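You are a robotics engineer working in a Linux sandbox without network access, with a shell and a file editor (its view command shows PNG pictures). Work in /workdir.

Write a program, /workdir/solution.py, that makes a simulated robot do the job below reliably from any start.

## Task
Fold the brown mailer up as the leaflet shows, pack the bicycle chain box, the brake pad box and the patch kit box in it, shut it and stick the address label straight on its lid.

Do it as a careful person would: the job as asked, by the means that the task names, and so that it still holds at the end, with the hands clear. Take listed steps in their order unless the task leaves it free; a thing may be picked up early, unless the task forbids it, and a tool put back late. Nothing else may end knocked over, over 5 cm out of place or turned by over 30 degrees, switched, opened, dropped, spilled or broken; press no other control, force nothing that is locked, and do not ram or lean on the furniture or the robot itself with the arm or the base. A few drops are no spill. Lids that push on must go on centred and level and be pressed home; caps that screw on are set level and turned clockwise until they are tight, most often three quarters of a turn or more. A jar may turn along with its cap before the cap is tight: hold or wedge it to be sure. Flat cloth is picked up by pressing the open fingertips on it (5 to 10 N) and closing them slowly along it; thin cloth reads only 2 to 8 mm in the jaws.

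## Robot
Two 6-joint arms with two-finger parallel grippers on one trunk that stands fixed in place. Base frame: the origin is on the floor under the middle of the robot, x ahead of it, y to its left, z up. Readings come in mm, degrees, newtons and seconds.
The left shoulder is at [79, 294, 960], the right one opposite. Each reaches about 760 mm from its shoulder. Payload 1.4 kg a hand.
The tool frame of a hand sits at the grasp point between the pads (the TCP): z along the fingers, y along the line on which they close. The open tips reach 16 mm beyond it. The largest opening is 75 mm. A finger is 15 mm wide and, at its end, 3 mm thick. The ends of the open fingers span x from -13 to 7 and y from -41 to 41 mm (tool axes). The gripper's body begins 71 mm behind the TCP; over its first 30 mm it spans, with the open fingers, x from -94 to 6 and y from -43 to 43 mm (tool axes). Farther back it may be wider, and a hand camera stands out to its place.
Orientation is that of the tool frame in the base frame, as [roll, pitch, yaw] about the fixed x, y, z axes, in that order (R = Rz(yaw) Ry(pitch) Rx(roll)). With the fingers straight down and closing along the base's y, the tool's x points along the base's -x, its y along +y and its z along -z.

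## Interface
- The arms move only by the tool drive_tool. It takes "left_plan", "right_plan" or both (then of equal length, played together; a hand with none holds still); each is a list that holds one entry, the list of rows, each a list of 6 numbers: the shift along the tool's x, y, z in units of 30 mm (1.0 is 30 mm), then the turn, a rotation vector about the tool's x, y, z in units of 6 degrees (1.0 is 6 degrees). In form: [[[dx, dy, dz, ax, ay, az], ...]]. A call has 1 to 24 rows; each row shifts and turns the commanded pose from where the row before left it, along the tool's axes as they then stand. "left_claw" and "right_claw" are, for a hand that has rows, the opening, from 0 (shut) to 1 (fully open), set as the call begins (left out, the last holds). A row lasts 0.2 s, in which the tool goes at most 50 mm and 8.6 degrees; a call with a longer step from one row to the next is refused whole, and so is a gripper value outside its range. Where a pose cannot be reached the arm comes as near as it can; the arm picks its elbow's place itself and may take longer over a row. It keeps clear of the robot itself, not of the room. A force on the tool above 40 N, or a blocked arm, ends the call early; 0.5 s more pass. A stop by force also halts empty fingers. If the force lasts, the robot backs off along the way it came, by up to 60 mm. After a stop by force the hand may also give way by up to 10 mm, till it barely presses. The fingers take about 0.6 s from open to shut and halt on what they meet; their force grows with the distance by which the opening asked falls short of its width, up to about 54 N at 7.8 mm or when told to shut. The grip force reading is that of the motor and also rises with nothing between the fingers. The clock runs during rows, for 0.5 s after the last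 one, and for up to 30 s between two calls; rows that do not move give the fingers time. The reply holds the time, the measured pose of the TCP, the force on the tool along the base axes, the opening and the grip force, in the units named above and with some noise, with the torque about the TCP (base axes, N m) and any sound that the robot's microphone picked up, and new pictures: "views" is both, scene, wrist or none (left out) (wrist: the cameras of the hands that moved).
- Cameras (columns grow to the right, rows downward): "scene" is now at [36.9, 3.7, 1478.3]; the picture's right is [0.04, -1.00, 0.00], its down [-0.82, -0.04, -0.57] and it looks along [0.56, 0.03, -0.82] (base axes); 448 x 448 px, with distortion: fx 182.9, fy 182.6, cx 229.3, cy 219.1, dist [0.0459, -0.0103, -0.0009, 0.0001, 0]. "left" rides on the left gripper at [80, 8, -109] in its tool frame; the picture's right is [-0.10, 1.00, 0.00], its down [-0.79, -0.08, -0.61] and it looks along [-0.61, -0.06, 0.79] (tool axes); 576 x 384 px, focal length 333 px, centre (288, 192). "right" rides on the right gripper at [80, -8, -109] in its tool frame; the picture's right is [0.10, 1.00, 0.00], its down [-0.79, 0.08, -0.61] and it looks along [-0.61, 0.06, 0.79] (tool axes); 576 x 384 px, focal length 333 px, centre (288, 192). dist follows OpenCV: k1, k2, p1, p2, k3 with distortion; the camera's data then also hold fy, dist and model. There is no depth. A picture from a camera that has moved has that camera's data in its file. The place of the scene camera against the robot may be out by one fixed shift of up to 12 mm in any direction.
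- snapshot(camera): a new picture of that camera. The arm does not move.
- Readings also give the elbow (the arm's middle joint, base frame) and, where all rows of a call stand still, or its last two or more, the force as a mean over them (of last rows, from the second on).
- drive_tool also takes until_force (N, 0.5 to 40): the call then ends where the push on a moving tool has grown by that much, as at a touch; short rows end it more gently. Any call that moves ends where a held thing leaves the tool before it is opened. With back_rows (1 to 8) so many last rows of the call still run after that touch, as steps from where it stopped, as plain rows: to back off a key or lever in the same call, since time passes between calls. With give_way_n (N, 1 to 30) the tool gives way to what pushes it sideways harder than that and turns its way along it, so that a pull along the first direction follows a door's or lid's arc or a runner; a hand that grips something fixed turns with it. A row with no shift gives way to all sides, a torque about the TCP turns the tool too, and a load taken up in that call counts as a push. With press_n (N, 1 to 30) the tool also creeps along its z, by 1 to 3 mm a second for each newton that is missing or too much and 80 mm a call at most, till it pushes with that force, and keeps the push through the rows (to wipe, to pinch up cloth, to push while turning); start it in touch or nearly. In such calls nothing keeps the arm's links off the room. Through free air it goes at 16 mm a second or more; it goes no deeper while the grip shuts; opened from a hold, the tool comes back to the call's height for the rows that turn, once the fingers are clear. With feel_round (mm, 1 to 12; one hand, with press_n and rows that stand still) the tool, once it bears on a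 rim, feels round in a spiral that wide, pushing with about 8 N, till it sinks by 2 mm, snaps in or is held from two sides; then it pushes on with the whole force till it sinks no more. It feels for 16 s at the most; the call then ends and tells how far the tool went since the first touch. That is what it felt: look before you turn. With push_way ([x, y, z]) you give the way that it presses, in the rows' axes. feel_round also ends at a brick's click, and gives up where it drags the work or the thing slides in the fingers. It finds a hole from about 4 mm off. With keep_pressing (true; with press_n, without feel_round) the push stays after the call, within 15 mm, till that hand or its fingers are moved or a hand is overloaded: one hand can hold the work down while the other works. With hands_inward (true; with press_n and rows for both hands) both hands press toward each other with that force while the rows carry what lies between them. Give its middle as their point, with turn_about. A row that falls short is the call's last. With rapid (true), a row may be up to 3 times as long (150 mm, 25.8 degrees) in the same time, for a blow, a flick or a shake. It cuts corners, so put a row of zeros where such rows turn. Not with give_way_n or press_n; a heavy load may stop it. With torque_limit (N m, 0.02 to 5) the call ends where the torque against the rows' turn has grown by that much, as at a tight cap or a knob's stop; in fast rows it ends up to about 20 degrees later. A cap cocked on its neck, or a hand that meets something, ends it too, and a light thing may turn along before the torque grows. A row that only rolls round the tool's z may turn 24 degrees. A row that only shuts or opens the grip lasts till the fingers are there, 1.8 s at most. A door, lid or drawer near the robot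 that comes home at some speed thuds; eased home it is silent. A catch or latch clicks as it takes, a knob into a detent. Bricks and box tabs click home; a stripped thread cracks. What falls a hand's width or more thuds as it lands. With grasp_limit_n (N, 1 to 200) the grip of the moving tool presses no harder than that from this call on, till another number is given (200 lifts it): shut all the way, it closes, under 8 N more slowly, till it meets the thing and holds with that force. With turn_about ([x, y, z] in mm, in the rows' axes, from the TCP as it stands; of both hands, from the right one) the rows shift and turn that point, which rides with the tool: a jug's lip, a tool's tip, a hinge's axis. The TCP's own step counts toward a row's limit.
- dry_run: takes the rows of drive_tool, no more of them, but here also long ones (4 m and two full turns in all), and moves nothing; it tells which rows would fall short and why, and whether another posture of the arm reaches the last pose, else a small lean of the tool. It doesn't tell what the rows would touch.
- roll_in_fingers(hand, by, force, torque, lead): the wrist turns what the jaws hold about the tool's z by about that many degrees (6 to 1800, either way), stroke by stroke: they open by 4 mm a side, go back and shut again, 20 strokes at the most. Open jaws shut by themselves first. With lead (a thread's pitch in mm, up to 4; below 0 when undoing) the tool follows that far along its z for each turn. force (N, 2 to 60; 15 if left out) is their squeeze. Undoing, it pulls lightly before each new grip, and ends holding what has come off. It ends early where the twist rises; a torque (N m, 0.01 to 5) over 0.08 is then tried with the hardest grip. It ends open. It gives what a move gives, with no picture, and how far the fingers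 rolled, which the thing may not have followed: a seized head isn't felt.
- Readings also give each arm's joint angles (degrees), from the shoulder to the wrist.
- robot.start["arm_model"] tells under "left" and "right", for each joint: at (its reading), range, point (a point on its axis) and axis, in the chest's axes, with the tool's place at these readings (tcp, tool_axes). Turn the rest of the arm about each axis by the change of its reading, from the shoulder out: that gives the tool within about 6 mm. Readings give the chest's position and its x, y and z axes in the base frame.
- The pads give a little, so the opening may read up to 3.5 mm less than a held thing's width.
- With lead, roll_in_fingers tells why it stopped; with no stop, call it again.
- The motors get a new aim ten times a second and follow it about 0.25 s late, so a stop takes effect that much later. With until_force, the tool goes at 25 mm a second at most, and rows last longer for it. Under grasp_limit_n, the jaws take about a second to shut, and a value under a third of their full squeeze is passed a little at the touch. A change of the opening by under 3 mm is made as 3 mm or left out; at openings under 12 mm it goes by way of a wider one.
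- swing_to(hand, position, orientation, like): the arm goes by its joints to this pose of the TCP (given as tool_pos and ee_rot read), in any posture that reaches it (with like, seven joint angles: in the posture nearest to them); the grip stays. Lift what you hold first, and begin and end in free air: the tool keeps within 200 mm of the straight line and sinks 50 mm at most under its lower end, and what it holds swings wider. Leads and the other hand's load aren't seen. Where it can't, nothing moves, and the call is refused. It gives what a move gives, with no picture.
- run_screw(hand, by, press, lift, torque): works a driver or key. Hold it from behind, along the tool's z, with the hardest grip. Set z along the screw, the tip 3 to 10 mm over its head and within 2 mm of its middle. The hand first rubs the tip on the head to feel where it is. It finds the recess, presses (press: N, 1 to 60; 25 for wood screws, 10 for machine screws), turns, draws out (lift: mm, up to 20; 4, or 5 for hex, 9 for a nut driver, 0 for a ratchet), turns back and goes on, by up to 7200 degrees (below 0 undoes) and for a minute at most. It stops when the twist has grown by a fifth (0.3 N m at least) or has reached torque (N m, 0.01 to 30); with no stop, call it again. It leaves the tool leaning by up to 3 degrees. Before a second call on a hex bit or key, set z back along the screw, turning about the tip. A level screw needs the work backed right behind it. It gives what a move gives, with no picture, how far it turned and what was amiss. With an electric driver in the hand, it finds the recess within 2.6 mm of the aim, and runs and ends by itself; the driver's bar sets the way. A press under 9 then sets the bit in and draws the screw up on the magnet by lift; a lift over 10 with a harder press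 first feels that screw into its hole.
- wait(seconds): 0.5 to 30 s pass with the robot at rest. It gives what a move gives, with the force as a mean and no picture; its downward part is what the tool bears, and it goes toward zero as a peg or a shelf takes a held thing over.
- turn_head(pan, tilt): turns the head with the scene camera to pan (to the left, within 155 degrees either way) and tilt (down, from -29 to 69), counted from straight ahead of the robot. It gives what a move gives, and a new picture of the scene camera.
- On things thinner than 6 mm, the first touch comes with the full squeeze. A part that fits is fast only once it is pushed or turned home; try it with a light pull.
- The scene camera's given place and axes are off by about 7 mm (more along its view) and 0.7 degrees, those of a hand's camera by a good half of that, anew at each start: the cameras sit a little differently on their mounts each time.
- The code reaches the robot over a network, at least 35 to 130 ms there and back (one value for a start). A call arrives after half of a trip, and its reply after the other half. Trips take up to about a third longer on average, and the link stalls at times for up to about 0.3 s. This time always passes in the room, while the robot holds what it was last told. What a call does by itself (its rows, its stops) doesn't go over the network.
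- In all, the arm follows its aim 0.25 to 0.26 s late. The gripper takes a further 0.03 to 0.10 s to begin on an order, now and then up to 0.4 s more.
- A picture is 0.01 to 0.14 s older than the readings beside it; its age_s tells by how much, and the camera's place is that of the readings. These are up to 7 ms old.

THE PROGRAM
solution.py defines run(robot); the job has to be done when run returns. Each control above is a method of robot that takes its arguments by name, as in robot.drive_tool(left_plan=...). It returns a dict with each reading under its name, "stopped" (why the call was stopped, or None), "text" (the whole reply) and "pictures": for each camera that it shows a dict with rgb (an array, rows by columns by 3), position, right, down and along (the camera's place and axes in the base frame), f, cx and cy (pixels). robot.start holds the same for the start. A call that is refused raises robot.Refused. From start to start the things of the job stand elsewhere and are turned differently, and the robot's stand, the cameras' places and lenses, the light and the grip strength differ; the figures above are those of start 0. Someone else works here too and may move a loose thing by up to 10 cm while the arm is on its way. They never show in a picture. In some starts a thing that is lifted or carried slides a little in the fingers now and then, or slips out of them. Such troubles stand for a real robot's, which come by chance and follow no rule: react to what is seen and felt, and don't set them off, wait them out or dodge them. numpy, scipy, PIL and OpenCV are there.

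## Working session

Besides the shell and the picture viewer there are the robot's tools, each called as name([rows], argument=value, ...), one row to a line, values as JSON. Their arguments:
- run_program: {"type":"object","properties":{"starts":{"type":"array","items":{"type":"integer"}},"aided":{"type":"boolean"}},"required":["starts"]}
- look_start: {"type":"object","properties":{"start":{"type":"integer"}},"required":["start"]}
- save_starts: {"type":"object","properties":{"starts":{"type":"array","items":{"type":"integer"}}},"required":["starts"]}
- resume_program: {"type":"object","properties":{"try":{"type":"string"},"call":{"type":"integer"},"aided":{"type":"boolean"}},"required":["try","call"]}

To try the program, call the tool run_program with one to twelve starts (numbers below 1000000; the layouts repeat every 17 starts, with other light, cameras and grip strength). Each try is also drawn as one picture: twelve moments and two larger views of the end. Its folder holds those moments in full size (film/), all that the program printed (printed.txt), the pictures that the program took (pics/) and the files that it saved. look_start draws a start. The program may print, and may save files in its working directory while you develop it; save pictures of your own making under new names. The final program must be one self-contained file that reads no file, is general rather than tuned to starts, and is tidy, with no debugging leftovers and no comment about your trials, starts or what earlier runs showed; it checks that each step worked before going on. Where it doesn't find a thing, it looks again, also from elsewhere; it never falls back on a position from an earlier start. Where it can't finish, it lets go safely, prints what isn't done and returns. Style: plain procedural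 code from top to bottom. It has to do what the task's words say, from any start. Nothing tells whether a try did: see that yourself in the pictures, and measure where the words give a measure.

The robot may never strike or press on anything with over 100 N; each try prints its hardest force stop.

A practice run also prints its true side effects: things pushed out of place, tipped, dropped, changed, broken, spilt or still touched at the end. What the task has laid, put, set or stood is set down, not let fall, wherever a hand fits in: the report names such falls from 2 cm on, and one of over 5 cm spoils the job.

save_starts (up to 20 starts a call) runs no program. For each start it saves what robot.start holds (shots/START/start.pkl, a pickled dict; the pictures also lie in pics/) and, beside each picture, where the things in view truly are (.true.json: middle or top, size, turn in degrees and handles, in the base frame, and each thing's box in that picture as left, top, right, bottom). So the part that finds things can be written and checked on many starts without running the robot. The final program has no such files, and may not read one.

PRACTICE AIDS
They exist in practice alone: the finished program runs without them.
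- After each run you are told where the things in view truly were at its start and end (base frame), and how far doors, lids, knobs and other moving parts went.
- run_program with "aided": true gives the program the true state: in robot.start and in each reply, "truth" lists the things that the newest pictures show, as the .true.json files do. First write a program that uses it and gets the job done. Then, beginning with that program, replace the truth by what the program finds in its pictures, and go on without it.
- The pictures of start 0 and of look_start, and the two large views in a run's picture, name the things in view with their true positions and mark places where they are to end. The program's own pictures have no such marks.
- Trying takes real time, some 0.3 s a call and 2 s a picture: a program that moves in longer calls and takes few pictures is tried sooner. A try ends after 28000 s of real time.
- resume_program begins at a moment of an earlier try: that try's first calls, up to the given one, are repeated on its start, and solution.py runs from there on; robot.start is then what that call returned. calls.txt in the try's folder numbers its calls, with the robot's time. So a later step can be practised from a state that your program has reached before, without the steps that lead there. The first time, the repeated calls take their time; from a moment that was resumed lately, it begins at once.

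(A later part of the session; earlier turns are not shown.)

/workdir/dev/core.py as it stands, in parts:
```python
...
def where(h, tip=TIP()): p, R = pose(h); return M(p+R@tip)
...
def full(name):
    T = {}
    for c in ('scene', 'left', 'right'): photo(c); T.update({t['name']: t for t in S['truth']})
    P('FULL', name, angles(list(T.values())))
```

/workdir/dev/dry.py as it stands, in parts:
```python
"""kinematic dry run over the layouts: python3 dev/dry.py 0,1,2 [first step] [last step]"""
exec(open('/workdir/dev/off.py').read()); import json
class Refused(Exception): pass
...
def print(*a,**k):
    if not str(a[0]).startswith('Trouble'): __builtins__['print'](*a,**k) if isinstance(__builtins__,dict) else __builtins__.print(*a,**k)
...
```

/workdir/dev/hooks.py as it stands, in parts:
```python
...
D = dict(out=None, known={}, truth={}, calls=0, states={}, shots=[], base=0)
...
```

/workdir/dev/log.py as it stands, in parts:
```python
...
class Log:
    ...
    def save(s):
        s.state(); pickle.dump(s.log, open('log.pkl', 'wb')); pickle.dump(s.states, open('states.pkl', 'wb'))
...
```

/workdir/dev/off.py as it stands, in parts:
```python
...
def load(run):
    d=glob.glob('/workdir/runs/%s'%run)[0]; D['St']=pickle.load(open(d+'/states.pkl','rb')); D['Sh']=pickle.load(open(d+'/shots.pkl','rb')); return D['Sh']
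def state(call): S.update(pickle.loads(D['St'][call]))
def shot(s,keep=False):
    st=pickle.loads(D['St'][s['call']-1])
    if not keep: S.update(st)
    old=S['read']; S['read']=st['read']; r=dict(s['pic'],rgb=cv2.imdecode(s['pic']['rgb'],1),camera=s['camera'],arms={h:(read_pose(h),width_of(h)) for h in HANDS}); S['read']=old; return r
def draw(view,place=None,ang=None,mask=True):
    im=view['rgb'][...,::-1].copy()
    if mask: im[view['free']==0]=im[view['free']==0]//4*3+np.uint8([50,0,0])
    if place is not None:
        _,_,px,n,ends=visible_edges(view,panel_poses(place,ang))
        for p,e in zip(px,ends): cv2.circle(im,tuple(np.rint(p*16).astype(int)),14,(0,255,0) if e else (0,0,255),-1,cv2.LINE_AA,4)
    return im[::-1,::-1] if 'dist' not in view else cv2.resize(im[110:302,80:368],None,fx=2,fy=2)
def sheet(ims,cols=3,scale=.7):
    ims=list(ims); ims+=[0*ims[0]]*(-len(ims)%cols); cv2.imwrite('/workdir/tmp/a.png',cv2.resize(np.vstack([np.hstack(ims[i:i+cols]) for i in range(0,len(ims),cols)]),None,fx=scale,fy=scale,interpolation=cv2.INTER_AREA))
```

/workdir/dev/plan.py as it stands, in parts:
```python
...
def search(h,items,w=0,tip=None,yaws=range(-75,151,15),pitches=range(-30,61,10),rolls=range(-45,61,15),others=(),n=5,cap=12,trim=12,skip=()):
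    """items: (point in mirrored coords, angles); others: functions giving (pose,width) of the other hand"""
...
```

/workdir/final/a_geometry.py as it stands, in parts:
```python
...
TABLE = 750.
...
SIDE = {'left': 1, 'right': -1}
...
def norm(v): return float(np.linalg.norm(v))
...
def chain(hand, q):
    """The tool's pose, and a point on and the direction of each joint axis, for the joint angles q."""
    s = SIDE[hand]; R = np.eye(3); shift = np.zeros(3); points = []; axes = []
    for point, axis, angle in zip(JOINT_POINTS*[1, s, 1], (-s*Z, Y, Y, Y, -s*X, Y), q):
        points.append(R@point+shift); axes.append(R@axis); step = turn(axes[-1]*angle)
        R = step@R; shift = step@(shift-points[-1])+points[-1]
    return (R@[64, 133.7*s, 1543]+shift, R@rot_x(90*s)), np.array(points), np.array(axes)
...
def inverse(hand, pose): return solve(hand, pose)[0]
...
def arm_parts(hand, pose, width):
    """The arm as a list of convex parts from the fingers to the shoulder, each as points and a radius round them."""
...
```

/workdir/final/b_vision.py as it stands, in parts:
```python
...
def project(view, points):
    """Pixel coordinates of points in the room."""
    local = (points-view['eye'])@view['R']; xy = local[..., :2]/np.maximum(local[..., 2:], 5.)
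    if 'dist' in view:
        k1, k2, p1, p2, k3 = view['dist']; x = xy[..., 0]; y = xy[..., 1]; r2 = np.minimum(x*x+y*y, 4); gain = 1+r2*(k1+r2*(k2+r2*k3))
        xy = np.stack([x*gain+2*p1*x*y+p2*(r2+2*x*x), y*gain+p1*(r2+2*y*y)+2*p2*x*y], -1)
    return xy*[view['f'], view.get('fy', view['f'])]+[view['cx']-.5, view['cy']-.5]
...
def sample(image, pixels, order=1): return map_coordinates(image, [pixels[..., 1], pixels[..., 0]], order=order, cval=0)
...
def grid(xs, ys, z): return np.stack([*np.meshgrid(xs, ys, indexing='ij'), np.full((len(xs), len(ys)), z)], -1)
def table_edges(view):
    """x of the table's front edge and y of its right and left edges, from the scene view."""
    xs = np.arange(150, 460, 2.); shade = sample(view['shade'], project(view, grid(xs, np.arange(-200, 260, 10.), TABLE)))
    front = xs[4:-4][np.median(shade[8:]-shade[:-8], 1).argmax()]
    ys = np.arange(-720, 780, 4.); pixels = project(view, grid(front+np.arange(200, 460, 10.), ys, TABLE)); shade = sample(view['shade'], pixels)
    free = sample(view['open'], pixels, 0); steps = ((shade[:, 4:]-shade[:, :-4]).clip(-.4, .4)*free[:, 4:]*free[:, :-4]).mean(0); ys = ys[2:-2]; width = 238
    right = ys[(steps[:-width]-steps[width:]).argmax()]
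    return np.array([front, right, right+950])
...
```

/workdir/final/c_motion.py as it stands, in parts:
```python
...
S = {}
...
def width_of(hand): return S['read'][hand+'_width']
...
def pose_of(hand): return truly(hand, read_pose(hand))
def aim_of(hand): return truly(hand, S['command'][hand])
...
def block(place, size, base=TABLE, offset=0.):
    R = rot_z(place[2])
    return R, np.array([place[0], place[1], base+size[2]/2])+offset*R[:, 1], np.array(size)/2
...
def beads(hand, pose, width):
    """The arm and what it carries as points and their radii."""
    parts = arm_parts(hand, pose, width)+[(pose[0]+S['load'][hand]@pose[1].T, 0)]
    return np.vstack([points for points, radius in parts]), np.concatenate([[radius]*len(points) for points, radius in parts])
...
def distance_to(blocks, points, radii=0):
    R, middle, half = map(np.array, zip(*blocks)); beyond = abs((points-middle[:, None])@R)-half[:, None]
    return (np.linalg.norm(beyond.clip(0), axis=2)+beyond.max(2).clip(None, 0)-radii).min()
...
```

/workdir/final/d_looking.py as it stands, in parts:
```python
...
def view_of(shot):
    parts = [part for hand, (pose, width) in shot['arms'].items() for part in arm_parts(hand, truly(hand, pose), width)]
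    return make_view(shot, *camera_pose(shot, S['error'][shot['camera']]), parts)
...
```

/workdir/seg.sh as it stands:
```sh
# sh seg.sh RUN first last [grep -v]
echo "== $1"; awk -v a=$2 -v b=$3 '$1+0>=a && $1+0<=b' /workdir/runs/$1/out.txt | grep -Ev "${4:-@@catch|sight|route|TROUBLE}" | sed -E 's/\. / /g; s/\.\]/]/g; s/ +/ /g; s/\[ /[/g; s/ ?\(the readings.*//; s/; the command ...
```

run_program(starts=[1], aided=true)

```text
start 1: the program ran to its end; ended at 26 s after 522 calls; force stops 0; side effects: none; picture: runs/087_start1/film.png
truly, at the start (base frame, mm): brown mailer middle [370.0, -9.0, 751.0], turned -98.0 degrees; bicycle chain box middle [367.0, 281.0, 760.0], turned -141.0 degrees; brown mailer inside top [374.0, -10.0, 753.0], turned -98.0 degrees; brake pad box middle [512.0, 241.0, 759.0], turned -166.0 degrees; patch kit box middle [328.0, -309.0, 760.0], turned 170.0 degrees; address label middle [419.0, -367.0, 826.0], turned -91.0 degrees; brown mailer left front ear middle [311.0, 106.0, 751.0], turned to -0.0 degrees (shut 90.0, open 0.0); brown mailer left outer wall middle [386.0, 105.0, 751.0], turned to -0.0 degrees (shut 90.0, open 0.0); brown mailer left wall top middle [391.0, 136.0, 751.0], turned to -0.0 degrees (shut 90.0, open 0.0); brown mailer left inner wall middle [395.0, 166.0, 751.0], turned to -0.0 degrees (shut 90.0, open 0.0); brown mailer right outer wall middle [353.0, -124.0, 751.0], turned to -0.0 degrees (shut 90.0, open 0.0); brown mailer right front ear middle [281.0, -104.0, 751.0], turned to -0.0 degrees (shut 90.0, open 0.0); brown mailer right wall top middle [349.0, -155.0, 751.0], turned to -0.0 degrees (shut 90.0, open 0.0); brown mailer right inner wall middle [345.0, -185.0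, 751.0], turned to -0.0 degrees (shut 90.0, open 0.0); brown mailer front wall middle [294.0, 1.0, 751.0], turned to 0.0 degrees (shut 90.0, open 0.0); brown mailer left back ear middle [459.0, 85.0, 751.0], turned to 0.0 degrees (shut 90.0, open 0.0)
truly, at the end (base frame, mm): brown mailer middle [370.0, -9.0, 751.0], turned -98.0 degrees; bicycle chain box middle [367.0, 281.0, 760.0], turned -141.0 degrees; brown mailer inside top [374.0, -10.0, 753.0], turned -98.0 degrees; brake pad box middle [512.0, 241.0, 759.0], turned -166.0 degrees; patch kit box middle [328.0, -309.0, 760.0], turned 170.0 degrees; address label middle [419.0, -367.0, 826.0], turned -91.0 degrees; brown mailer right inner wall middle [345.0, -185.0, 751.0], turned to -0.0 degrees (shut 90.0, open 0.0); brown mailer right wall top middle [349.0, -155.0, 751.0], turned to -0.0 degrees (shut 90.0, open 0.0); brown mailer right front ear middle [281.0, -104.0, 751.0], turned to -0.0 degrees (shut 90.0, open 0.0); brown mailer left front ear middle [311.0, 106.0, 751.0], turned to -0.0 degrees (shut 90.0, open 0.0); brown mailer left inner wall middle [395.0, 166.0, 751.0], turned to -0.0 degrees (shut 90.0, open 0.0); brown mailer right outer wall middle [353.0, -124.0, 751.0], turned to -0.0 degrees (shut 90.0, open 0.0); label feeder middle [472.0, -369.0, 787.0], turned -91.0 degrees; brown mailer left wall top middle [391.0, 136.0, 751.0], turned to -0.0 degrees (shut 90.0, open 0.0); brown mailer left outer wall middle [386.0, 105.0, 751.0], turned to -0.0 degrees (shut 90.0, open 0.0); brown mailer right back ear middle [429.0, -125.0, 751.0], turned to 0.0 degrees (shut 90.0, open 0.0)
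truly, parts that move: brown mailer left front ear turns from 90 (shut) to 0 (open) degrees: -0 at the start, -0 to -0 on the way, -0 at the end; brown mailer left outer wall turns from 90 (shut) to 0 (open) degrees: -0 at the start, -0 to -0 on the way, -0 at the end; brown mailer left wall top turns from 90 (shut) to 0 (open) degrees: -0 at the start, -0 to -0 on the way, -0 at the end; brown mailer left inner wall turns from 90 (shut) to 0 (open) degrees: -0 at the start, -0 to -0 on the way, -0 at the end; brown mailer right outer wall turns from 90 (shut) to 0 (open) degrees: -0 at the start, -0 to -0 on the way, -0 at the end; brown mailer right front ear turns from 90 (shut) to 0 (open) degrees: -0 at the start, -0 to -0 on the way, -0 at the end; brown mailer right wall top turns from 90 (shut) to 0 (open) degrees: -0 at the start, -0 to -0 on the way, -0 at the end; brown mailer right inner wall turns from 90 (shut) to 0 (open) degrees: -0 at the start, -0 to -0 on the way, -0 at the end
```

```bash
cd /workdir && cat > tmp/q.py <<'E'
exec(open('/workdir/dev/off.py').read())
import collections
out=pickle.load(open('/workdir/runs/087_start1/dry.pkl','rb'))
print(collections.Counter(re.sub(r'[-\d.]+','#',t)[:150] for _,_,t in out).most_common(8))
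import matplotlib; matplotlib.use('Agg'); import matplotlib.pyplot as plt
E
python3 tmp/q.py
```

```text
[('every row is in reach', 417), ("left hand would fall short: row # (row #: the arm would meet the robot's body; short by # mm and # degrees; no clear posture reaches the last pose fro", 41), ("right hand would fall short: row # (row #: the arm would meet the robot's body; short by # mm and # degrees; no clear posture reaches the last pose fr", 40), ("right hand would fall short: row # (row #: the arm would meet the robot's body; short by # mm and # degrees; another posture of the arm reaches the la", 15), ("left hand would fall short: row # (row #: the arm would meet the robot's body; short by # mm and # degrees; another posture of the arm reaches the las", 7)]Traceback (most recent call last):
  File "/workdir/tmp/q.py", line 5, in <module>
    import matplotlib; matplotlib.use('Agg'); import matplotlib.pyplot as plt
    ^^^^^^^^^^^^^^^^^
ModuleNotFoundError: No module named 'matplotlib'
```

```bash
cd /workdir && cat > tmp/q.py <<'E'
exec(open('/workdir/dev/off.py').read())
out=pickle.load(open('/workdir/runs/087_start1/dry.pkl','rb'))
rows=[]
for hand,pose,t in out:
    q=inverse(hand,pose); _,J,A=chain(hand,q); s=SIDE[hand]; bad='short' in t; m=re.search(r'short by ([\d.]+)',t)
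    parts=arm_parts(hand,pose,40); 
    col=lambda P,z0,z1: np.linalg.norm(P-np.c_[np.full(len(P),60),np.full(len(P),300*s),P[:,2].clip(z0,z1)],axis=1).min()
    rows.append((bad,float(m[1]) if m else 0,*q[:5],col(J[3:4],800,960),col(J[4:5],800,960),min(col(p,800,960)-r for p,r in parts[2:-2]),pose[0][1]*s,*(J[4]*[1,s,1]),*(J[3]*[1,s,1])))
R=np.array(rows); np.save('/workdir/tmp/self.npy',R)
names='q1 q2 q3 q4 q5 j4col j5col partcol y j5x j5y j5z j4x j4y j4z'.split()
for i,n in enumerate(names):
    v=R[:,2+i]; best=min((min(((v>t)!=(R[:,0]>0)).sum(),((v<t)!=(R[:,0]>0)).sum()),t) for t in v); print(n,best)
E
python3 tmp/q.py
```

```text
q1 (np.int64(99), np.float64(62.89293189929816))
q2 (np.int64(92), np.float64(-34.163427430756116))
q3 (np.int64(72), np.float64(160.31586749219113))
q4 (np.int64(103), np.float64(-53.74609944103028))
q5 (np.int64(102), np.float64(135.8282984322845))
j4col (np.int64(72), np.float64(157.5689303896385))
j5col (np.int64(73), np.float64(177.3978583469045))
partcol (np.int64(76), np.float64(72.30527938396186))
y (np.int64(103), np.float64(0.6212503575887518))
j5x (np.int64(90), np.float64(204.30652606913952))
j5y (np.int64(103), np.float64(-17.496482702944036))
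j5z (np.int64(103), np.float64(908.370303980641))
j4x (np.int64(93), np.float64(171.63511124701188))
j4y (np.int64(103), np.float64(-28.534380773924795))
j4z (np.int64(103), np.float64(954.774310141408))
```

```bash
cd /workdir && cat > tmp/q.py <<'E'
exec(open('/workdir/dev/off.py').read())
out=pickle.load(open('/workdir/runs/087_start1/dry.pkl','rb'))
R=np.load('/workdir/tmp/self.npy'); bad=R[:,0]>0
im=np.full((640,1200,3),255,np.uint8)
for r in R:
    c=(0,0,255) if r[0] else (0,150,0)
    cv2.circle(im,(int(r[11]*1.5+20),int(600-r[12]*1.0)),3,c,-1)          # j5 x , y
    cv2.circle(im,(int(620+(r[4]-110)*8),int(560-(r[5]+90)*3)),3,c,-1)   # q3, q4
cv2.imwrite('/workdir/tmp/a.png',im)
from scipy.optimize import differential_evolution
P=[]
for hand,pose,t in out:
    s=SIDE[hand]; parts=arm_parts(hand,pose,40)[:-1]
    P.append((np.vstack([p for p,r in parts[2:]])*[1,s,1],np.concatenate([[r]*len(p) for p,r in parts[2:]])))
pts=np.array([p for p,r in P]); rad=P[0][1]
def d(x):
    a=np.linalg.norm(pts-np.stack([0*pts[...,0]+x[0],0*pts[...,0]+300,pts[...,2].clip(x[1],960)],-1),axis=2)-rad-x[2]
    b=np.linalg.norm(np.maximum(abs(pts[...,:2]-[0,0])-[x[3],x[4]],0),axis=2)-rad
    c=np.linalg.norm(pts-np.stack([0*pts[...,0]+x[5],pts[...,1].clip(0,300),0*pts[...,0]+x[6]],-1),axis=2)-rad-x[7]
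    return a.min(1),b.min(1),c.min(1)
def loss(x):
    m=np.minimum.reduce(d(x)); return np.log1p(np.exp(np.clip(np.where(bad,m,-m)/4,-30,8))).sum()
r=differential_evolution(loss,[(0,120),(750,960),(10,120),(30,200),(30,200),(-50,100),(780,1000),(0,120)],maxiter=60,popsize=10,seed=0,tol=1e-3)
print(r.x,r.fun); a=np.array(d(r.x)); m=a.min(0); print('wrong',((m<0)!=bad).sum(),'by',np.bincount(a.argmin(0)[bad]),'missed',np.sort(m[bad])[-12:],'false',np.sort(m[~bad])[:12])
E
python3 tmp/q.py
```

```text
[ 81.1 842.3  54.5 135.7  66.2  80.  780.  120. ] 188.9826274670367
wrong 52 by [28  3 72] missed [24.3 24.9 25.1 25.8 26.  26.6 31.2 33.9 38.1 38.1 56.3 69.5] false [-38.8 -38.6 -27.9 -21.4 -19.1 -10.6 -10.1  -8.4  -7.1  -6.8  -6.1  -5.4]
```

View /workdir/tmp/a.png

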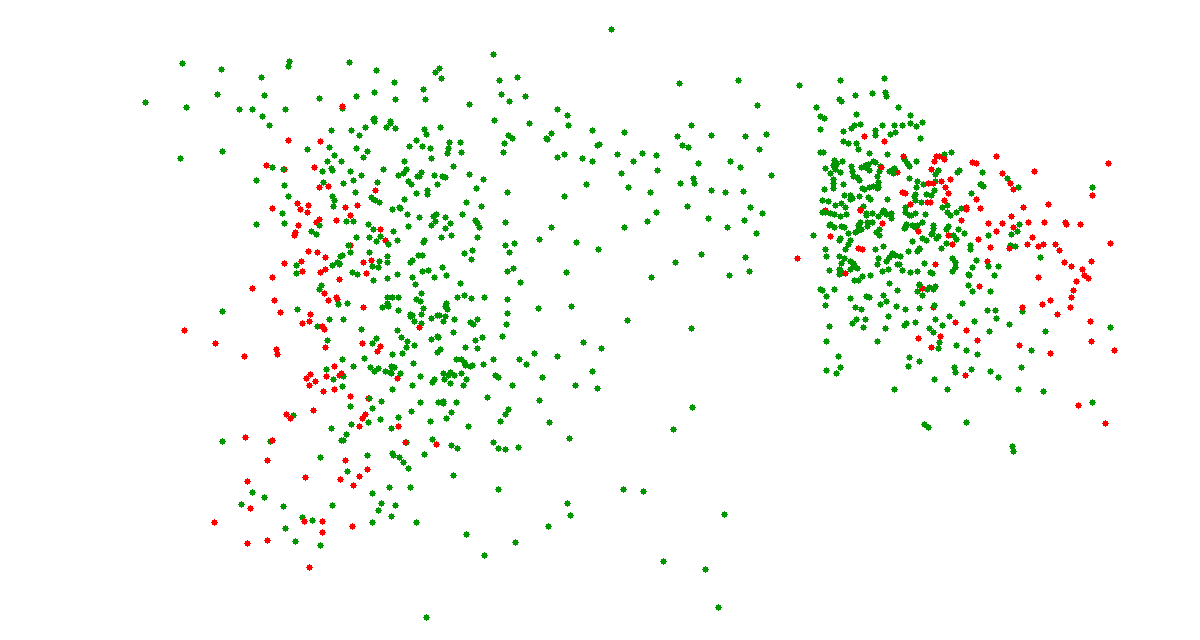

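```bash
cd /workdir && cat > tmp/q.py <<'E'
exec(open('/workdir/dev/off.py').read())
out=pickle.load(open('/workdir/runs/087_start1/dry.pkl','rb'))
print([t for _,_,t in out if 'no clear' in t][0]); print([t for _,_,t in out if 'another' in t][0])
rows=[]
for hand,pose,t in out:
    s=SIDE[hand]; q=inverse(hand,pose); parts=arm_parts(hand,pose,40); m=re.search(r'short by ([\d.]+) mm and ([\d.]+)',t)
    col=[(np.linalg.norm(P-np.c_[np.full(len(P),70),np.full(len(P),300*s),P[:,2].clip(860,1000)],axis=1)).min()-r for P,r in parts[2:8]]
    rows.append((0 if not m else 1 if 'no clear' in t else 2,float(m[1]) if m else 0,float(m[2]) if m else 0,*q,*col,*(pose[0]*[1,s,1])))
R=np.array(rows); np.set_printoptions(precision=0,suppress=True)
B=R[R[:,0]>0]; B=B[np.argsort(-B[:,9:15].min(1))]
print('kind short deg | q | palm body cam motor link fore | p'); print(B[:45].astype(int))
G=R[R[:,0]==0]; G=G[np.argsort(G[:,9:15].min(1))]; print(G[:22].astype(int))
E
python3 tmp/q.py
```

```text
left hand would fall short: row 1 (row 1: the arm would meet the robot's body; short by 95.0 mm and 26.0 degrees; no clear posture reaches the last pose from here; it does with the tool turned by [-2.0, 15.0, 2.0] degrees about the base axes)
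left hand would fall short: row 1 (row 1: the arm would meet the robot's body; short by 41.0 mm and 48.0 degrees; another posture of the arm reaches the last pose)
kind short deg | q | palm body cam motor link fore | p
[[   1   32    7   63   12  132   10   85  -40  265  255  227  299  230  174  223    2  818]
 [   1   58   19   57   20  135   26  133  102  215  227  250  266  219  173  272  121  782]
 [   1   50   10   69   14  140   13  135   63  213  225  209  264  204  161  241   78  803]
 [   1    6    1   54    8  138    5  118   26  245  234  181  276  205  160  293   79  828]
 [   1   10    4   46    2  140   26   64  -80  201  202  223  243  192  152  219   84  823]
 [   1   58   24   49    2  142   22   62  -83  202  196  224  237  182  146  206   71  819]
 [   2    6    1  -48   14  146   28   53 -107  155  170  196  213  167  146  240  406  772]
 [   2   48   26   37   16  145   32  125  114  144  161  192  208  163  148  248  237  768]
 [   1   61    9   66   10  147  -16  104    2  261  215  169  257  174  142  229   14  805]
 [   2  132   80   29   16  148   29  135  114  139  153  179  197  151  140  259  289  773]
 [   1   63   27   53    5  147   19   85  -80  177  182  201  223  169  137  222  126  789]
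 [   1   10    1   33   15  139   13  109   27  202  220  136  261  202  160  290  190  774]
 [   1   49   15  -51   11  150  -15   84    1  240  200  146  243  163  135  263  525  780]
 [   1   55    7   58   13  136   17   97   -4  232  233  135  275  215  167  218   85  793]
 [   1   23    4   59    4  148  -19   95    0  269  206  178  247  163  133  249   11  833]
 [   1   11    1   35    5  149   -5   82   11  226  193  134  237  160  131  278  104  801]
 [   1   21    8   45    0  149    8  137   60  186  183  181  223  156  128  308  185  835]
 [   1   44    4  -53   -5  148   29   73  -97  160  161  201  201  152  126  200  480  820]
 [   2   48   10   48    9  153  -28  118   18  240  197  181  235  149  125  325   99  813]
 [   1   10    9  -21    3  148   35   99  111  124  147  187  193  146  130  238  356  789]
 [   2   47   13   33   11  153  -13  119   40  198  183  166  225  148  124  323  194  778]
 [   2  102   81   14    3  148   40  142   98  124  144  150  184  138  129  243  361  826]
 [   1   14    2   72   -3  151  -10  121   28  224  188  176  228  148  122  216   25  853]
 [   1    9    1   44    5  147    0   97    2  219  195  120  238  166  135  268  121  795]
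 [   1   24    4  -29    6  152   23   62  -68  118  150  137  190  143  123  224  346  774]
 [   1   27    4  -38  -13  150   36   85  -98  136  142  182  181  133  118  200  453  837]
 [   1   36    7   65    0  154  -16  125   27  215  183  166  222  139  117  253   61  833]
 [   1   15    3   22    6  154    1   91   37  156  161  116  204  137  115  258  194  768]
 [   1   35   11  -52   10  154   30   38 -109  115  129  146  171  125  122  233  352  792]
 [   1   11    2  -27  -13  149   44   76  -81  114  132  144  170  124  118  202  380  836]
 [   2   24    9  -12   11  153   27   42  -93  113  136  139  177  131  123  228  242  784]
 [   2  139   83  -18    3  155    9  123   73  146  150  163  191  131  110  245  418  781]
 [   2   34    9  -37    1  156   14   45  -75  135  147  154  185  130  109  266  350  798]
 [   1    3    1  -48   -6  155   27   50  -82  125  138  150  177  127  108  233  388  815]
 [   1   46   15  -35    7  158   24   43 -104  101  115  132  156  109  105  226  306  780]
 [   1   20   11   18  -20  154   42   59  -98  109  113  141  151  104  101  205  202  843]
 [   1   55   30   44   -8  157   22   81  -97  132  128  168  170  116   98  217  173  801]
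 [   1  101   20   35    2  151   15  110   34  147  165   97  206  148  123  243  210  788]
 [   1   17   15  -35  -20  150   43   92   52   97  126  100  164  117  113  201  367  852]
 [   1    3    2   30  -11  157   19   86  -83  141  130  164  173  116   97  260  220  815]
 [   1   39    9  -44    1  160   -5   51  -44  151  147  141  188  115   97  274  398  793]
 [   1   52   32   44   -8  159   20   87 -105  121  124  172  165  112   94  226  185  797]
 [   2   61   44  -12  -20  150   34  112   45  120  134   91  173  125  111  235  374  855]
 [   1    7    1   63  -12  159  -18  100    9  219  152  139  193  109   91  217   38  859]
 [   1   34   18   27   -4  160   15   97  110  113  121  177  162  107   89  230  187  783]]
[[  0   0   0   8 -71 169  34  59 -35  81  33  54  74  22  33 215 211 890]
 [  0   0   0 -71 -18 171 -12  46 -49 139 108 140 144  62  51 214 478 833]
 [  0   0   0  -7 -16 135  57  83 -11 133 158  52 204 159 150 220 310 903]
 [  0   0   0 -36 -34 152  39  73 -24 105 114  56 152 105 100 212 376 879]
 [  0   0   0  19 -13 141  42  84  -8 149 164  57 202 155 137 229 230 867]
 [  0   0   0 -12  -8 135  53  78  -6 151 174  59 217 171 154 231 308 885]
 [  0   0   0 -15 -46 159  21  76 -16 129  92  64 134  79  71 274 333 900]
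 [  0   0   0 -25   7 148  18  94  -1 159 173  64 213 161 132 220 391 778]
 [  0   0   0 -38 -14 140  40  79   3 164 174  64 212 165 142 236 399 879]
 [  0   0   0   1 -27 158  18  63 -20 133 112  65 154  96  82 259 234 857]
 [  0   0   0 -13 -31 162  10  77 -27 136 102  92 146  81  69 280 336 854]
 [  0   0   0  29   8 169 -37  82 -23 173 124 119 166  82  73 281 172 769]
 [  0   0   0 -18 -30 150  25  78 -13 152 134  73 175 123 106 280 349 893]
 [  0   0   0 -37 -41 159  34  73 -50  92  87  96 127  77  75 210 395 866]
 [  0   0   0  -8 -22 158  14  64 -22 139 119  76 161 101  84 274 275 847]
 [  0   0   0  27 -24 141  51  92 -30 110 141  76 182 136 133 219 249 899]
 [  0   0   0   4 -37 141  65  79 -72  77 102 105 154 111 130 203 300 924]
 [  0   0   0  13  -2 141  34  90  -5 172 185  78 224 176 145 257 259 835]
 [  0   0   0 -19 -13 156   7  79  -3 173 142  78 185 119  99 289 352 829]
 [  0   0   0 -15 -26 141  41 100  29 141 159  79 197 150 134 261 364 912]
 [  0   0   0 -15 -29 159  14  47 -41 136 115 118 155  94  80 290 272 881]
 [  0   0   0 -25 -24 139  46 112  37 133 158  83 197 150 138 220 419 912]]
```

```bash
cd /workdir && cat > tmp/q.py <<'E'
exec(open('/workdir/dev/off.py').read())
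from scipy.optimize import differential_evolution
out=[o for o in pickle.load(open('/workdir/runs/087_start1/dry.pkl','rb')) if 'another' not in o[2]]
bad=np.array(['short' in t for _,_,t in out]); P=[]
for hand,pose,t in out:
    s=SIDE[hand]; parts=arm_parts(hand,pose,75)[:-1]
    P.append((np.vstack([p for p,r in parts])*[1,s,1],np.concatenate([[r]*len(p) for p,r in parts])))
ids=np.concatenate([[i]*len(p) for i,(p,r) in enumerate(parts)])
keep=(np.arange(len(ids))%3==0)|(ids>2); pts=np.array([p for p,r in P])[:,keep].astype(np.float32); rad=P[0][1][keep]; ids=ids[keep]
def box(x1,y0,y1,z0,z1):
    d=np.stack([pts[...,0]-x1,np.maximum(y0-pts[...,1],pts[...,1]-y1),np.maximum(z0-pts[...,2],pts[...,2]-z1)],-1)
    return np.linalg.norm(d.clip(0),axis=2)+d.max(2).clip(None,0)-rad
def d(x): return box(x[0],-999,x[1],0,x[2]),box(x[3],-999,x[4],0,x[5])
def loss(x):
    m=np.minimum(*d(x)).min(1); return np.log1p(np.exp(np.clip(np.where(bad,m,-m)/4,-30,4))).sum()
r=differential_evolution(loss,[(50,300),(200,600),(700,950),(30,250),(30,300),(700,1100)],maxiter=50,popsize=8,seed=0,tol=1e-3)
print(r.x,r.fun); a=np.minimum(*d(r.x)); m=a.min(1); print('wrong',((m<0)!=bad).sum(),'by',np.bincount(ids[a.argmin(1)][bad]),'missed',np.sort(m[bad])[-12:],'false',np.sort(m[~bad])[:12])
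E
time python3 tmp/q.py
```

```text
[167.1 421.  854.5 108.9 300.  990. ] 62.1832384632278
wrong 22 by [14 16  0  0 51] missed [ 1.8  2.8  3.1  4.   4.3  5.1  5.9  6.1  6.5  7.8 12.9 13.5] false [-44.5 -40.9 -20.2 -14.9 -12.3 -11.6  -4.6  -4.2  -1.9  -1.    1.    1.5]
real	0m21.460s
user	0m22.722s
sys	0m0.088s
```

```bash
cd /workdir && cat > tmp/q.py <<'E'
exec(open('/workdir/dev/off.py').read())
out=[o for o in pickle.load(open('/workdir/runs/087_start1/dry.pkl','rb')) if 'another' not in o[2]]
bad=np.array(['short' in t for _,_,t in out]); B=[beads(h,p,75) if S.update(load={h:np.zeros((0,3))}) is None else 0 for h,p,t in out]
for x,y,z in ((167,421,855),(170,430,860),(165,430,875),(160,430,890),(175,430,865)):
    m=np.array([distance_to([block((0,0,0),(2*x,2*y,z),0),block((0, 0, 0), (160, 160, 1500), 0)],*b) for b in B])
    print(x,y,z,'missed',np.sort(m[bad])[-9:],'false',(m[~bad]<3).sum())
for i in np.argsort(-m*bad)[:5]: print(out[i][1][0],inverse(*out[i][:2]),out[i][2][60:120])
load('086_start1'); state(751); print(distance_to([block((0,0,0),(2*x,2*y,z),0)],*beads('right',aim_of('right'),62)),distance_to([block((0,0,0),(2*x,2*y,z),0)],*beads('right',pose_of('right'),62)))
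load('086_start5'); state(540); print(distance_to([block((0,0,0),(2*x,2*y,z),0)],*beads('left',aim_of('left'),62)),distance_to([block((0,0,0),(2*x,2*y,z),0)],*beads('left',pose_of('left'),62)))
E
time python3 tmp/q.py; sh seg.sh 086_start14 55 130 '@@'; sh seg.sh 086_start5 500 600 '@@'
```

```text
167 421 855 missed [42.3 43.3 44.3 49.5 49.8 53.9 60.  60.  60. ] false 15
170 430 860 missed [36.7 38.  39.3 44.  46.2 48.3 55.  55.  55. ] false 32
165 430 875 missed [26.4 28.9 35.1 37.8 40.  40.  40.  40.  40. ] false 35
160 430 890 missed [16.3 17.3 25.  25.  25.  25.  25.  25.  25. ] false 44
175 430 865 missed [29.6 31.2 32.7 37.  41.  41.2 50.  50.  50. ] false 46
[ 238.3 -339.7  915.7] [-11.9 -36.7 145.4  44.5  91.3   2.5] t the robot's body; short by 18.0 mm and 15.0 degrees; no cl
[231.6 315.1 912.3] [-19.  -26.4 140.6  51.3  74.5  -4.1]  the robot's body; short by 10.0 mm and 9.0 degrees; no clea
[248.3 385.1 917.9] [-30.  -33.4 144.7  39.1  86.5  13.7]  the robot's body; short by 15.0 mm and 12.0 degrees; no cle
[224.8 160.9 902. ] [ 32.9 -34.5 150.6  29.9  82.6   8.1]  the robot's body; short by 54.0 mm and 13.0 degrees; no cle
[ 227.5 -278.4  841.1] [  7.5  -5.1 142.7  40.8  91.    3.3] t the robot's body; short by 19.0 mm and 4.0 degrees; no cle
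-23.677748098705564 -15.138911561990653
-15.405729583707648 -11.575439958488058
== 086_start14
84 look at label [515.1 -216.2 89.4] 0.98 err [6.1 -0.2 0.4]
85 stages [372 42 -92.5] [410 76 -91] 
85 STEP moving the bicycle chain box aside 
87 look at bicycle chain box [349.7 278.9 163.7] 0.88 err [2.7 3.9 -0.3]
87 shift bicycle chain box [349.7 278.9 -16.3] 0 [450 440 0] 
89 look at bicycle chain box [348.9 280.5 164.4] 0.85 err [1.9 5.5 0.4]
95 picked bicycle chain box 44.6 [0.1 -0 0.5] 
106 STEP moving the brake pad box aside 
108 look at brake pad box [484.9 353.9 72.4] 0.74 err [0.9 6.9 0.4]
108 shift brake pad box [484.9 353.9 -107.6] 0 [530 360 0] 
110 look at brake pad box [485.9 352.8 71.5] 0.79 err [1.9 5.8 -0.5]
116 picked brake pad box 0.00 [-9.6 -1.4 16.8] 
116 TROUBLE the brake pad box is not between the fingers 
126 look 0.95 at [397 9 -75] err [5.8 0.2 0.1] | 
126 STEP moving the brake pad box aside 
128 look at brake pad box [504.8 347 69.6] 0.67 err [1.8 7 0.6]
129 STEP raising the front and back walls 
== 086_start5
500 look at bicycle chain box [561 290.3 114.4] 0.79 err [-1 3.3 -0.6]
506 picked bicycle chain box 44.8 [-0.5 1.2 2.5] 
513 sight left 0.42 26 at [407 79 -94] err [0.5 3.3 -0.1] lwt+17 liw-13 rwt+4
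515 @down l [-2 13 19] [1 1 -0] w45 B[0 0 0] t0
520 stowed bicycle chain box [425 75 86.7] 0.60 
521 extent [-44.8 -5.3] [50.8 41 ] 
527 look 0.80 at [407 79 -94] err [0 2.8 -0.1] lbe+5 low+38 lwt+33 liw+31 rwt+4 | fw=89 bw=88 lfe=86 lbe=85 low=52 lwt=55 liw=60 rfe=89 rbe=89 row=90 rwt=84 riw=95
527 STEP packing the brake pad box 
529 look at brake pad box [359.3 421.4 0.3] 0.85 err [-4.7 7.4 0.3]
531 look at brake pad box [428.4 422.6 90.3] 0.39 err [-16.6 -9.4 -87.7]
537 picked brake pad box 0.00 [0.4 1.8 1.5] 
537 TROUBLE the brake pad box is not between the fingers 
540 !! m can: row 5 (row 5: the arm would meet the robot's body; short by 5.0 mm and 0.0 degrees)
547 look 0.78 at [407 79 -94] err [0.3 2.7 0 ] lbe+5 low+38 lwt+33 liw+31 rwt+4 | fw=89 bw=88 lfe=86 lbe=85 low=52 lwt=55 liw=60 rfe=89 rbe=89 row=90 rwt=84 riw=95
547 STEP packing the brake pad box 
549 look at brake pad box None 0 
551 look at brake pad box [441.1 429.3 88 ] 0.60 err [-18.9 -5.7 -90 ]
556 look at brake pad box [456.1 442.1 -1.8] 0.86 err [-3.9 7.1 0.2]
558 look at brake pad box [459.8 441.3 -1.7] 0.73 err [-0.2 6.3 0.3]
564 picked brake pad box 40.8 [-0.3 0.1 2.9] 
571 sight left 0.52 82 at [407 79 -94] err [0.3 2.7 0 ] lbe+5 low+38 lwt+33 liw+31
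573 @down l [24 6 35] [-0 1 -3] w41 B[0 0 0] t0
578 stowed brake pad box [418 101 -3.4] 0.77 
579 extent [-44.3 -26.1] [-1.7 44.3] 
585 look 0.79 at [407 79 -94] err [-0.3 2.6 -0.1] lfe+4 lbe+5 low+38 lwt+33 liw+31 rwt+4 | fw=89 bw=88 lfe=86 lbe=85 low=52 lwt=55 liw=60 rfe~89 rbe~89 row=90 rwt=84 riw=
585 STEP packing the patch kit box 
587 look at patch kit box [482.6 -287.8 115.8] 0.79 err [-2.4 -1.8 -0.2]
589 look at patch kit box [482.7 -283.3 116.2] 0.83 err [-2.3 2.7 0.2]
595 picked patch kit box 37.2 [-2 1.7 -0.3] 
real	0m0.941s
user	0m1.018s
sys	0m0.100s
```

```bash
cd /workdir && cat > tmp/q.py <<'E'
exec(open('/workdir/dev/off.py').read())
load('086_start14'); ims=[]
for c in range(95,109):
    state(c); print(c,pose_of('left')[0],aim_of('left')[0],width_of('left'),S['read']['left_wrist_force'],S['read']['time'])
for s in D['Sh']:
    if s['call'] in (89,108,110,128):
        v=view_of(shot(s)); ims.append(draw(v,mask=False)); print(s['call'],[(t['name'][:9],t['centre'],t['yaw']) for t in s['truth'] if 'box' in t['name']])
sheet(ims,2,.8); print(S['table'])
E
python3 tmp/q.py
```

```text
95 [349.8 278.9 775.5] [350.  278.8 775.2] 44.6 [-0.3, -0.2, -0.7] 141.6
96 [348.3 279.4 803.9] [349.7 278.9 810. ] 44.6 [-1.3, -0.8, -2.6] 142.8
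97 [446.3 418.4 809.3] [450. 440. 810.] 44.6 [-3.0, -7.1, -0.2] 144.8
98 [446.9 418.2 807.5] [450. 440. 793.] 44.6 [-0.6, -6.8, 7.3] 145.5
99 [448.  420.6 806.7] [453.1 461.8 778.5] 44.3 [1.2, -12.6, 13.2] 146.5
100 [447.8 422.3 805.8] [455.1 481.2 764.8] 44.3 [-2.8, -20.1, 19.8] 147.3
101 [447.9 423.8 805.5] [457.3 498.9 752. ] 44.3 [-8.5, -24.9, 24.2] 148.0
102 [451.1 414.2 811.1] [459.5 515.  746.3] 44.3 [-6.1, -26.1, 22.1] 149.4
103 [450.9 405.3 815. ] [451.1 414.2 811.1] 44.6 [-1.6, -2.3, 0.3] 152.8
104 [451.3 394.1 819.8] [451.1 414.2 811.1] 68.2 [-1.0, -4.5, 1.0] 154.1
105 [453.6 408.4 820.7] [450. 440. 825.] 67.9 [3.2, -5.9, -0.2] 155.3
106 [232.9 302.4 959.9] [230. 300. 960.] 68.5 [0.9, 0.0, 0.8] 158.1
107 [445.1 332.5 916.5] [446.8 331.5 917.8] 0.0 [-4.8, -0.6, -2.0] 160.3
108 [445.1 332.5 916.5] [446.8 331.5 917.8] 0.0 [-4.8, -0.6, -2.0] 160.3
89 [('bicycle c', [347.0, 275.0, 760.0], 164.0), ('brake pad', [479.0, 351.0, 759.0], 74.0), ('patch kit', [298.0, -409.0, 760.0], -71.0)]
108 [('bicycle c', [446.0, 388.0, 772.0], 179.0), ('brake pad', [484.0, 347.0, 759.0], 72.0), ('patch kit', [298.0, -409.0, 760.0], -71.0)]
110 [('bicycle c', [446.0, 388.0, 772.0], 179.0), ('brake pad', [484.0, 347.0, 759.0], 72.0), ('patch kit', [298.0, -409.0, 760.0], -71.0)]
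128 [('bicycle c', [463.0, 382.0, 771.0], -177.0), ('brake pad', [503.0, 340.0, 759.0], 69.0), ('patch kit', [298.0, -409.0, 760.0], -71.0)]
[ 260. -288.  662.]
```

View /workdir/tmp/a.png

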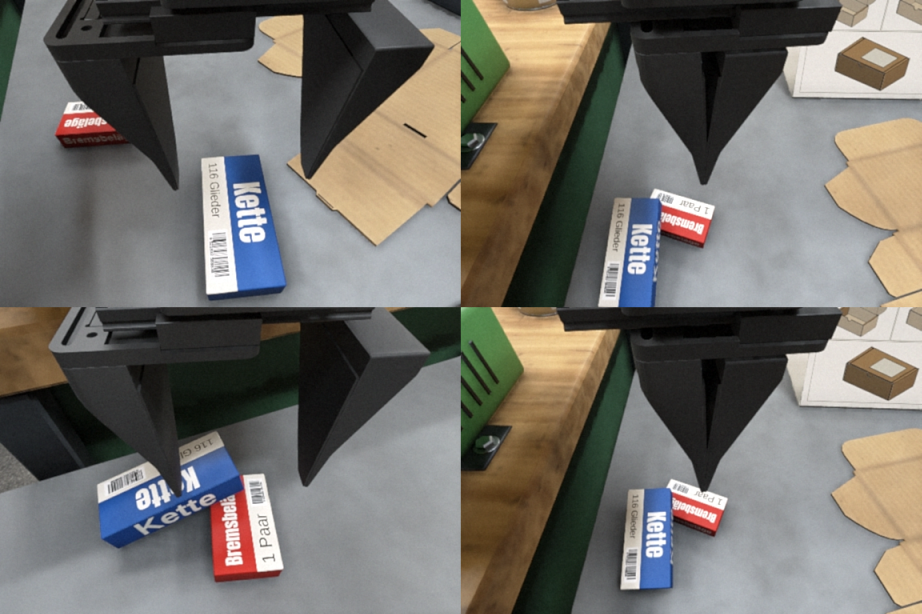

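```bash
cd /workdir && cat > tmp/q.py <<'E'
exec(open('/workdir/dev/off.py').read())
ims=[]
for r in ('086_start14','086_start2','086_start1','086_start9'):
    load(r); s=[s for s in D['Sh'] if s['camera']=='scene'][0]; v=view_of(shot(s)); print(r,table_edges(v))
    pts=grid(np.arange(1100,100,-3.),np.arange(900,-900,-3.),TABLE); px=project(v,pts)
    im=np.stack([sample(v['rgb'][...,c].astype(float),px) for c in (2,1,0)],-1).astype(np.uint8); im[sample(v['open'],px,0)==0]//=2; ims.append(im)
sheet(ims,2,1)
E
python3 tmp/q.py; ls shots | tr '\n' ' '; ls shots/2 shots/2/pics; cat dev/dry.py | head -60
```

```text
086_start14 [ 260. -288.  662.]
086_start2 [ 350. -236.  714.]
086_start1 [ 250. -512.  438.]
086_start9 [ 306. -368.  582.]
0 1 10 100 101 102 103 104 105 106 107 108 109 11 110 111 112 113 114 115 116 117 118 119 12 13 14 15 16 2 3 4 5 6 7 8 9 shots/2:
pics
start.pkl

shots/2/pics:
000_left.json
000_left.png
000_left.true.json
000_right.json
000_right.png
000_right.true.json
000_scene.json
000_scene.png
000_scene.true.json
"""kinematic dry run over the layouts: python3 dev/dry.py 0,1,2 [first step] [last step]"""
exec(open('/workdir/dev/off.py').read()); import json
class Refused(Exception): pass
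FOOT=[]
class Fake:
    Refused=Refused
    def __init__(s,st): s.start=st; s.seen={}; s.p={h:(np.array(st[h+'_tool_pos']),Rotation.from_euler('xyz',st[h+'_ee_rot'],degrees=True).as_matrix()) for h in HANDS}; s.w={h:75 for h in HANDS}; s.t=0; s.n=0
    def warn(s,kind,v,txt=''):
        names=[f.name for f in traceback.extract_stack()[3:] if f.name not in('go','drive','drive_tool','warn','check','<listcomp>','<lambda>','track','work','arrive','ease','settle','grip','relax')]
        k=(kind,'>'.join(names[-2:]))
        if k not in s.seen or v<s.seen[k][0]: s.seen[k]=(v,txt)
    def check(s,h):
        q=inverse(h,s.p[h]); m=np.minimum(q-JOINT_LOW,JOINT_HIGH-q)
        if m.min()<2: s.warn('limit '+h[0],m.min(),'j%d'%(m.argmin()+1))
        if q[2]<19: s.warn('straight '+h[0],q[2]-14)
        B={k:beads(k,s.p[k],s.w[k]) for k in HANDS}; g=gap_between(B['left'],B['right'])
        if g<3: s.warn('gap',g)
        pts,rad=B[h]; fb=fixed_blocks(); nf=2*len(FINGER); fn=[f.name for f in traceback.extract_stack()]
        for nm,bl,i0,lim in (('table',fb[:1],nf,3),('room',fb[1:5],0,5),('feeder',fb[5:],nf if 'take_label' in fn else 0,12),('box',box_blocks(),nf if 'shift_box' in fn or 'pick' in fn else 0,3)):
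            i1=len(pts)-len(S['load'][h]) if nm=='table' else len(pts)
            if bl and (d:=distance_to(bl,pts[i0:i1],rad[i0:i1]))<lim: s.warn(nm+' '+h[0],d)
        if 'travel' in fn and S['place'] is not None and (d:=distance_to(mailer_blocks(),pts,rad))<4: s.warn('mailer '+h[0],d)
        if 'label' in S['things'] and S['place'] is not None and not {'slide','shift_box','clear_away'}&set(fn) and (d:=distance_to(fb[5:],carried(panel_poses(S['place'],S['angles']),EDGE_PANEL,EDGE_POINT)))<8: s.warn('card-feeder',d)
        if not {'shift_box','pack','take_label'}&set(fn): FOOT.append((pts-rad[:,None]*Z)[pts[:,2]-rad<TABLE+28])
    def reply(s):
        r=dict(time=s.t,stopped=None,text='')
        for h in HANDS:
            w=s.w[h]; fn=[f.name for f in traceback.extract_stack()]
            if w==0 and 'hold_wall' in fn: w=8
            if w==0 and ('pick' in fn and h==s.last or h in S['carried']): w=BOXES[S['carried'].get(h,D.get('name'))][1][1]-1
            r.update({h+'_tool_pos':s.p[h][0].tolist(),h+'_ee_rot':Rotation.from_matrix(s.p[h][1]).as_euler('xyz',degrees=True).tolist(),h+'_width':w,h+'_wrist_force':[0,0,0],h+'_joint angles':np.insert(inverse(h,s.p[h]),2,0).tolist()})
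        s.n+=1; return r
    def drive_tool(s,**k):
        n=max(len(k[h+'_plan'][0]) for h in HANDS if h+'_plan' in k); s.t+=.2*n+.6
        for i in range(n):
            for h in HANDS:
                if h+'_plan' in k:
                    if h+'_claw' in k: s.w[h]=k[h+'_claw']*75
                    r=np.array(k[h+'_plan'][0][i]); p,R=s.p[h]; s.last=h
                    if norm(r[:3])*30>50 or norm(r[3:])*6>8.6: s.warn('row',0,str(r))
                    s.p[h]=(p+R@r[:3]*30,R@turn(r[3:]*6))
                    if (i%2==0 or i==n-1) and norm(r)>1e-6: s.check(h)
        return s.reply()
    def wait(s,seconds): s.t+=seconds; return s.reply()
def truths(s):
    T={}
    for f in glob.glob(f'/workdir/shots/{s}/pics/*.true.json'):
        J=json.load(open(f)); J=J if isinstance(J,list) else J.get('things',J); T.update({t['name']:np.array([*t['centre'][:2],t['yaw']]) for t in J if 'centre' in t and 'yaw' in t})
    if s==2: T['brake pad box']=np.array([560,260,30.])
    return T
EDGES=[350,250,350,350,300,300,350,250,300,300,300,300,300,300,250,300,300]; RIGHTS=[-500,-510,-500,-350,-500,-360,-425,-510,-408,-350,-480,-420,-400,-350,-510,-545,-412]
def look(expected=None,hands=HANDS):
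    expect(expected or {})
    for hand in hands:
        for yaw in (50,) if len(hands)==2 else (75,10): travel(hand,overlook(hand,yaw),0)
        park(hand)
def look_pose(hand,a): return viewpoint(hand, spot(hand, (0, 15, 40)), 50, 12, 0, 340)
def sight(hand): pass
real_pushing=pushing
def pushing(hand,pose,force,tip=TIP):
```

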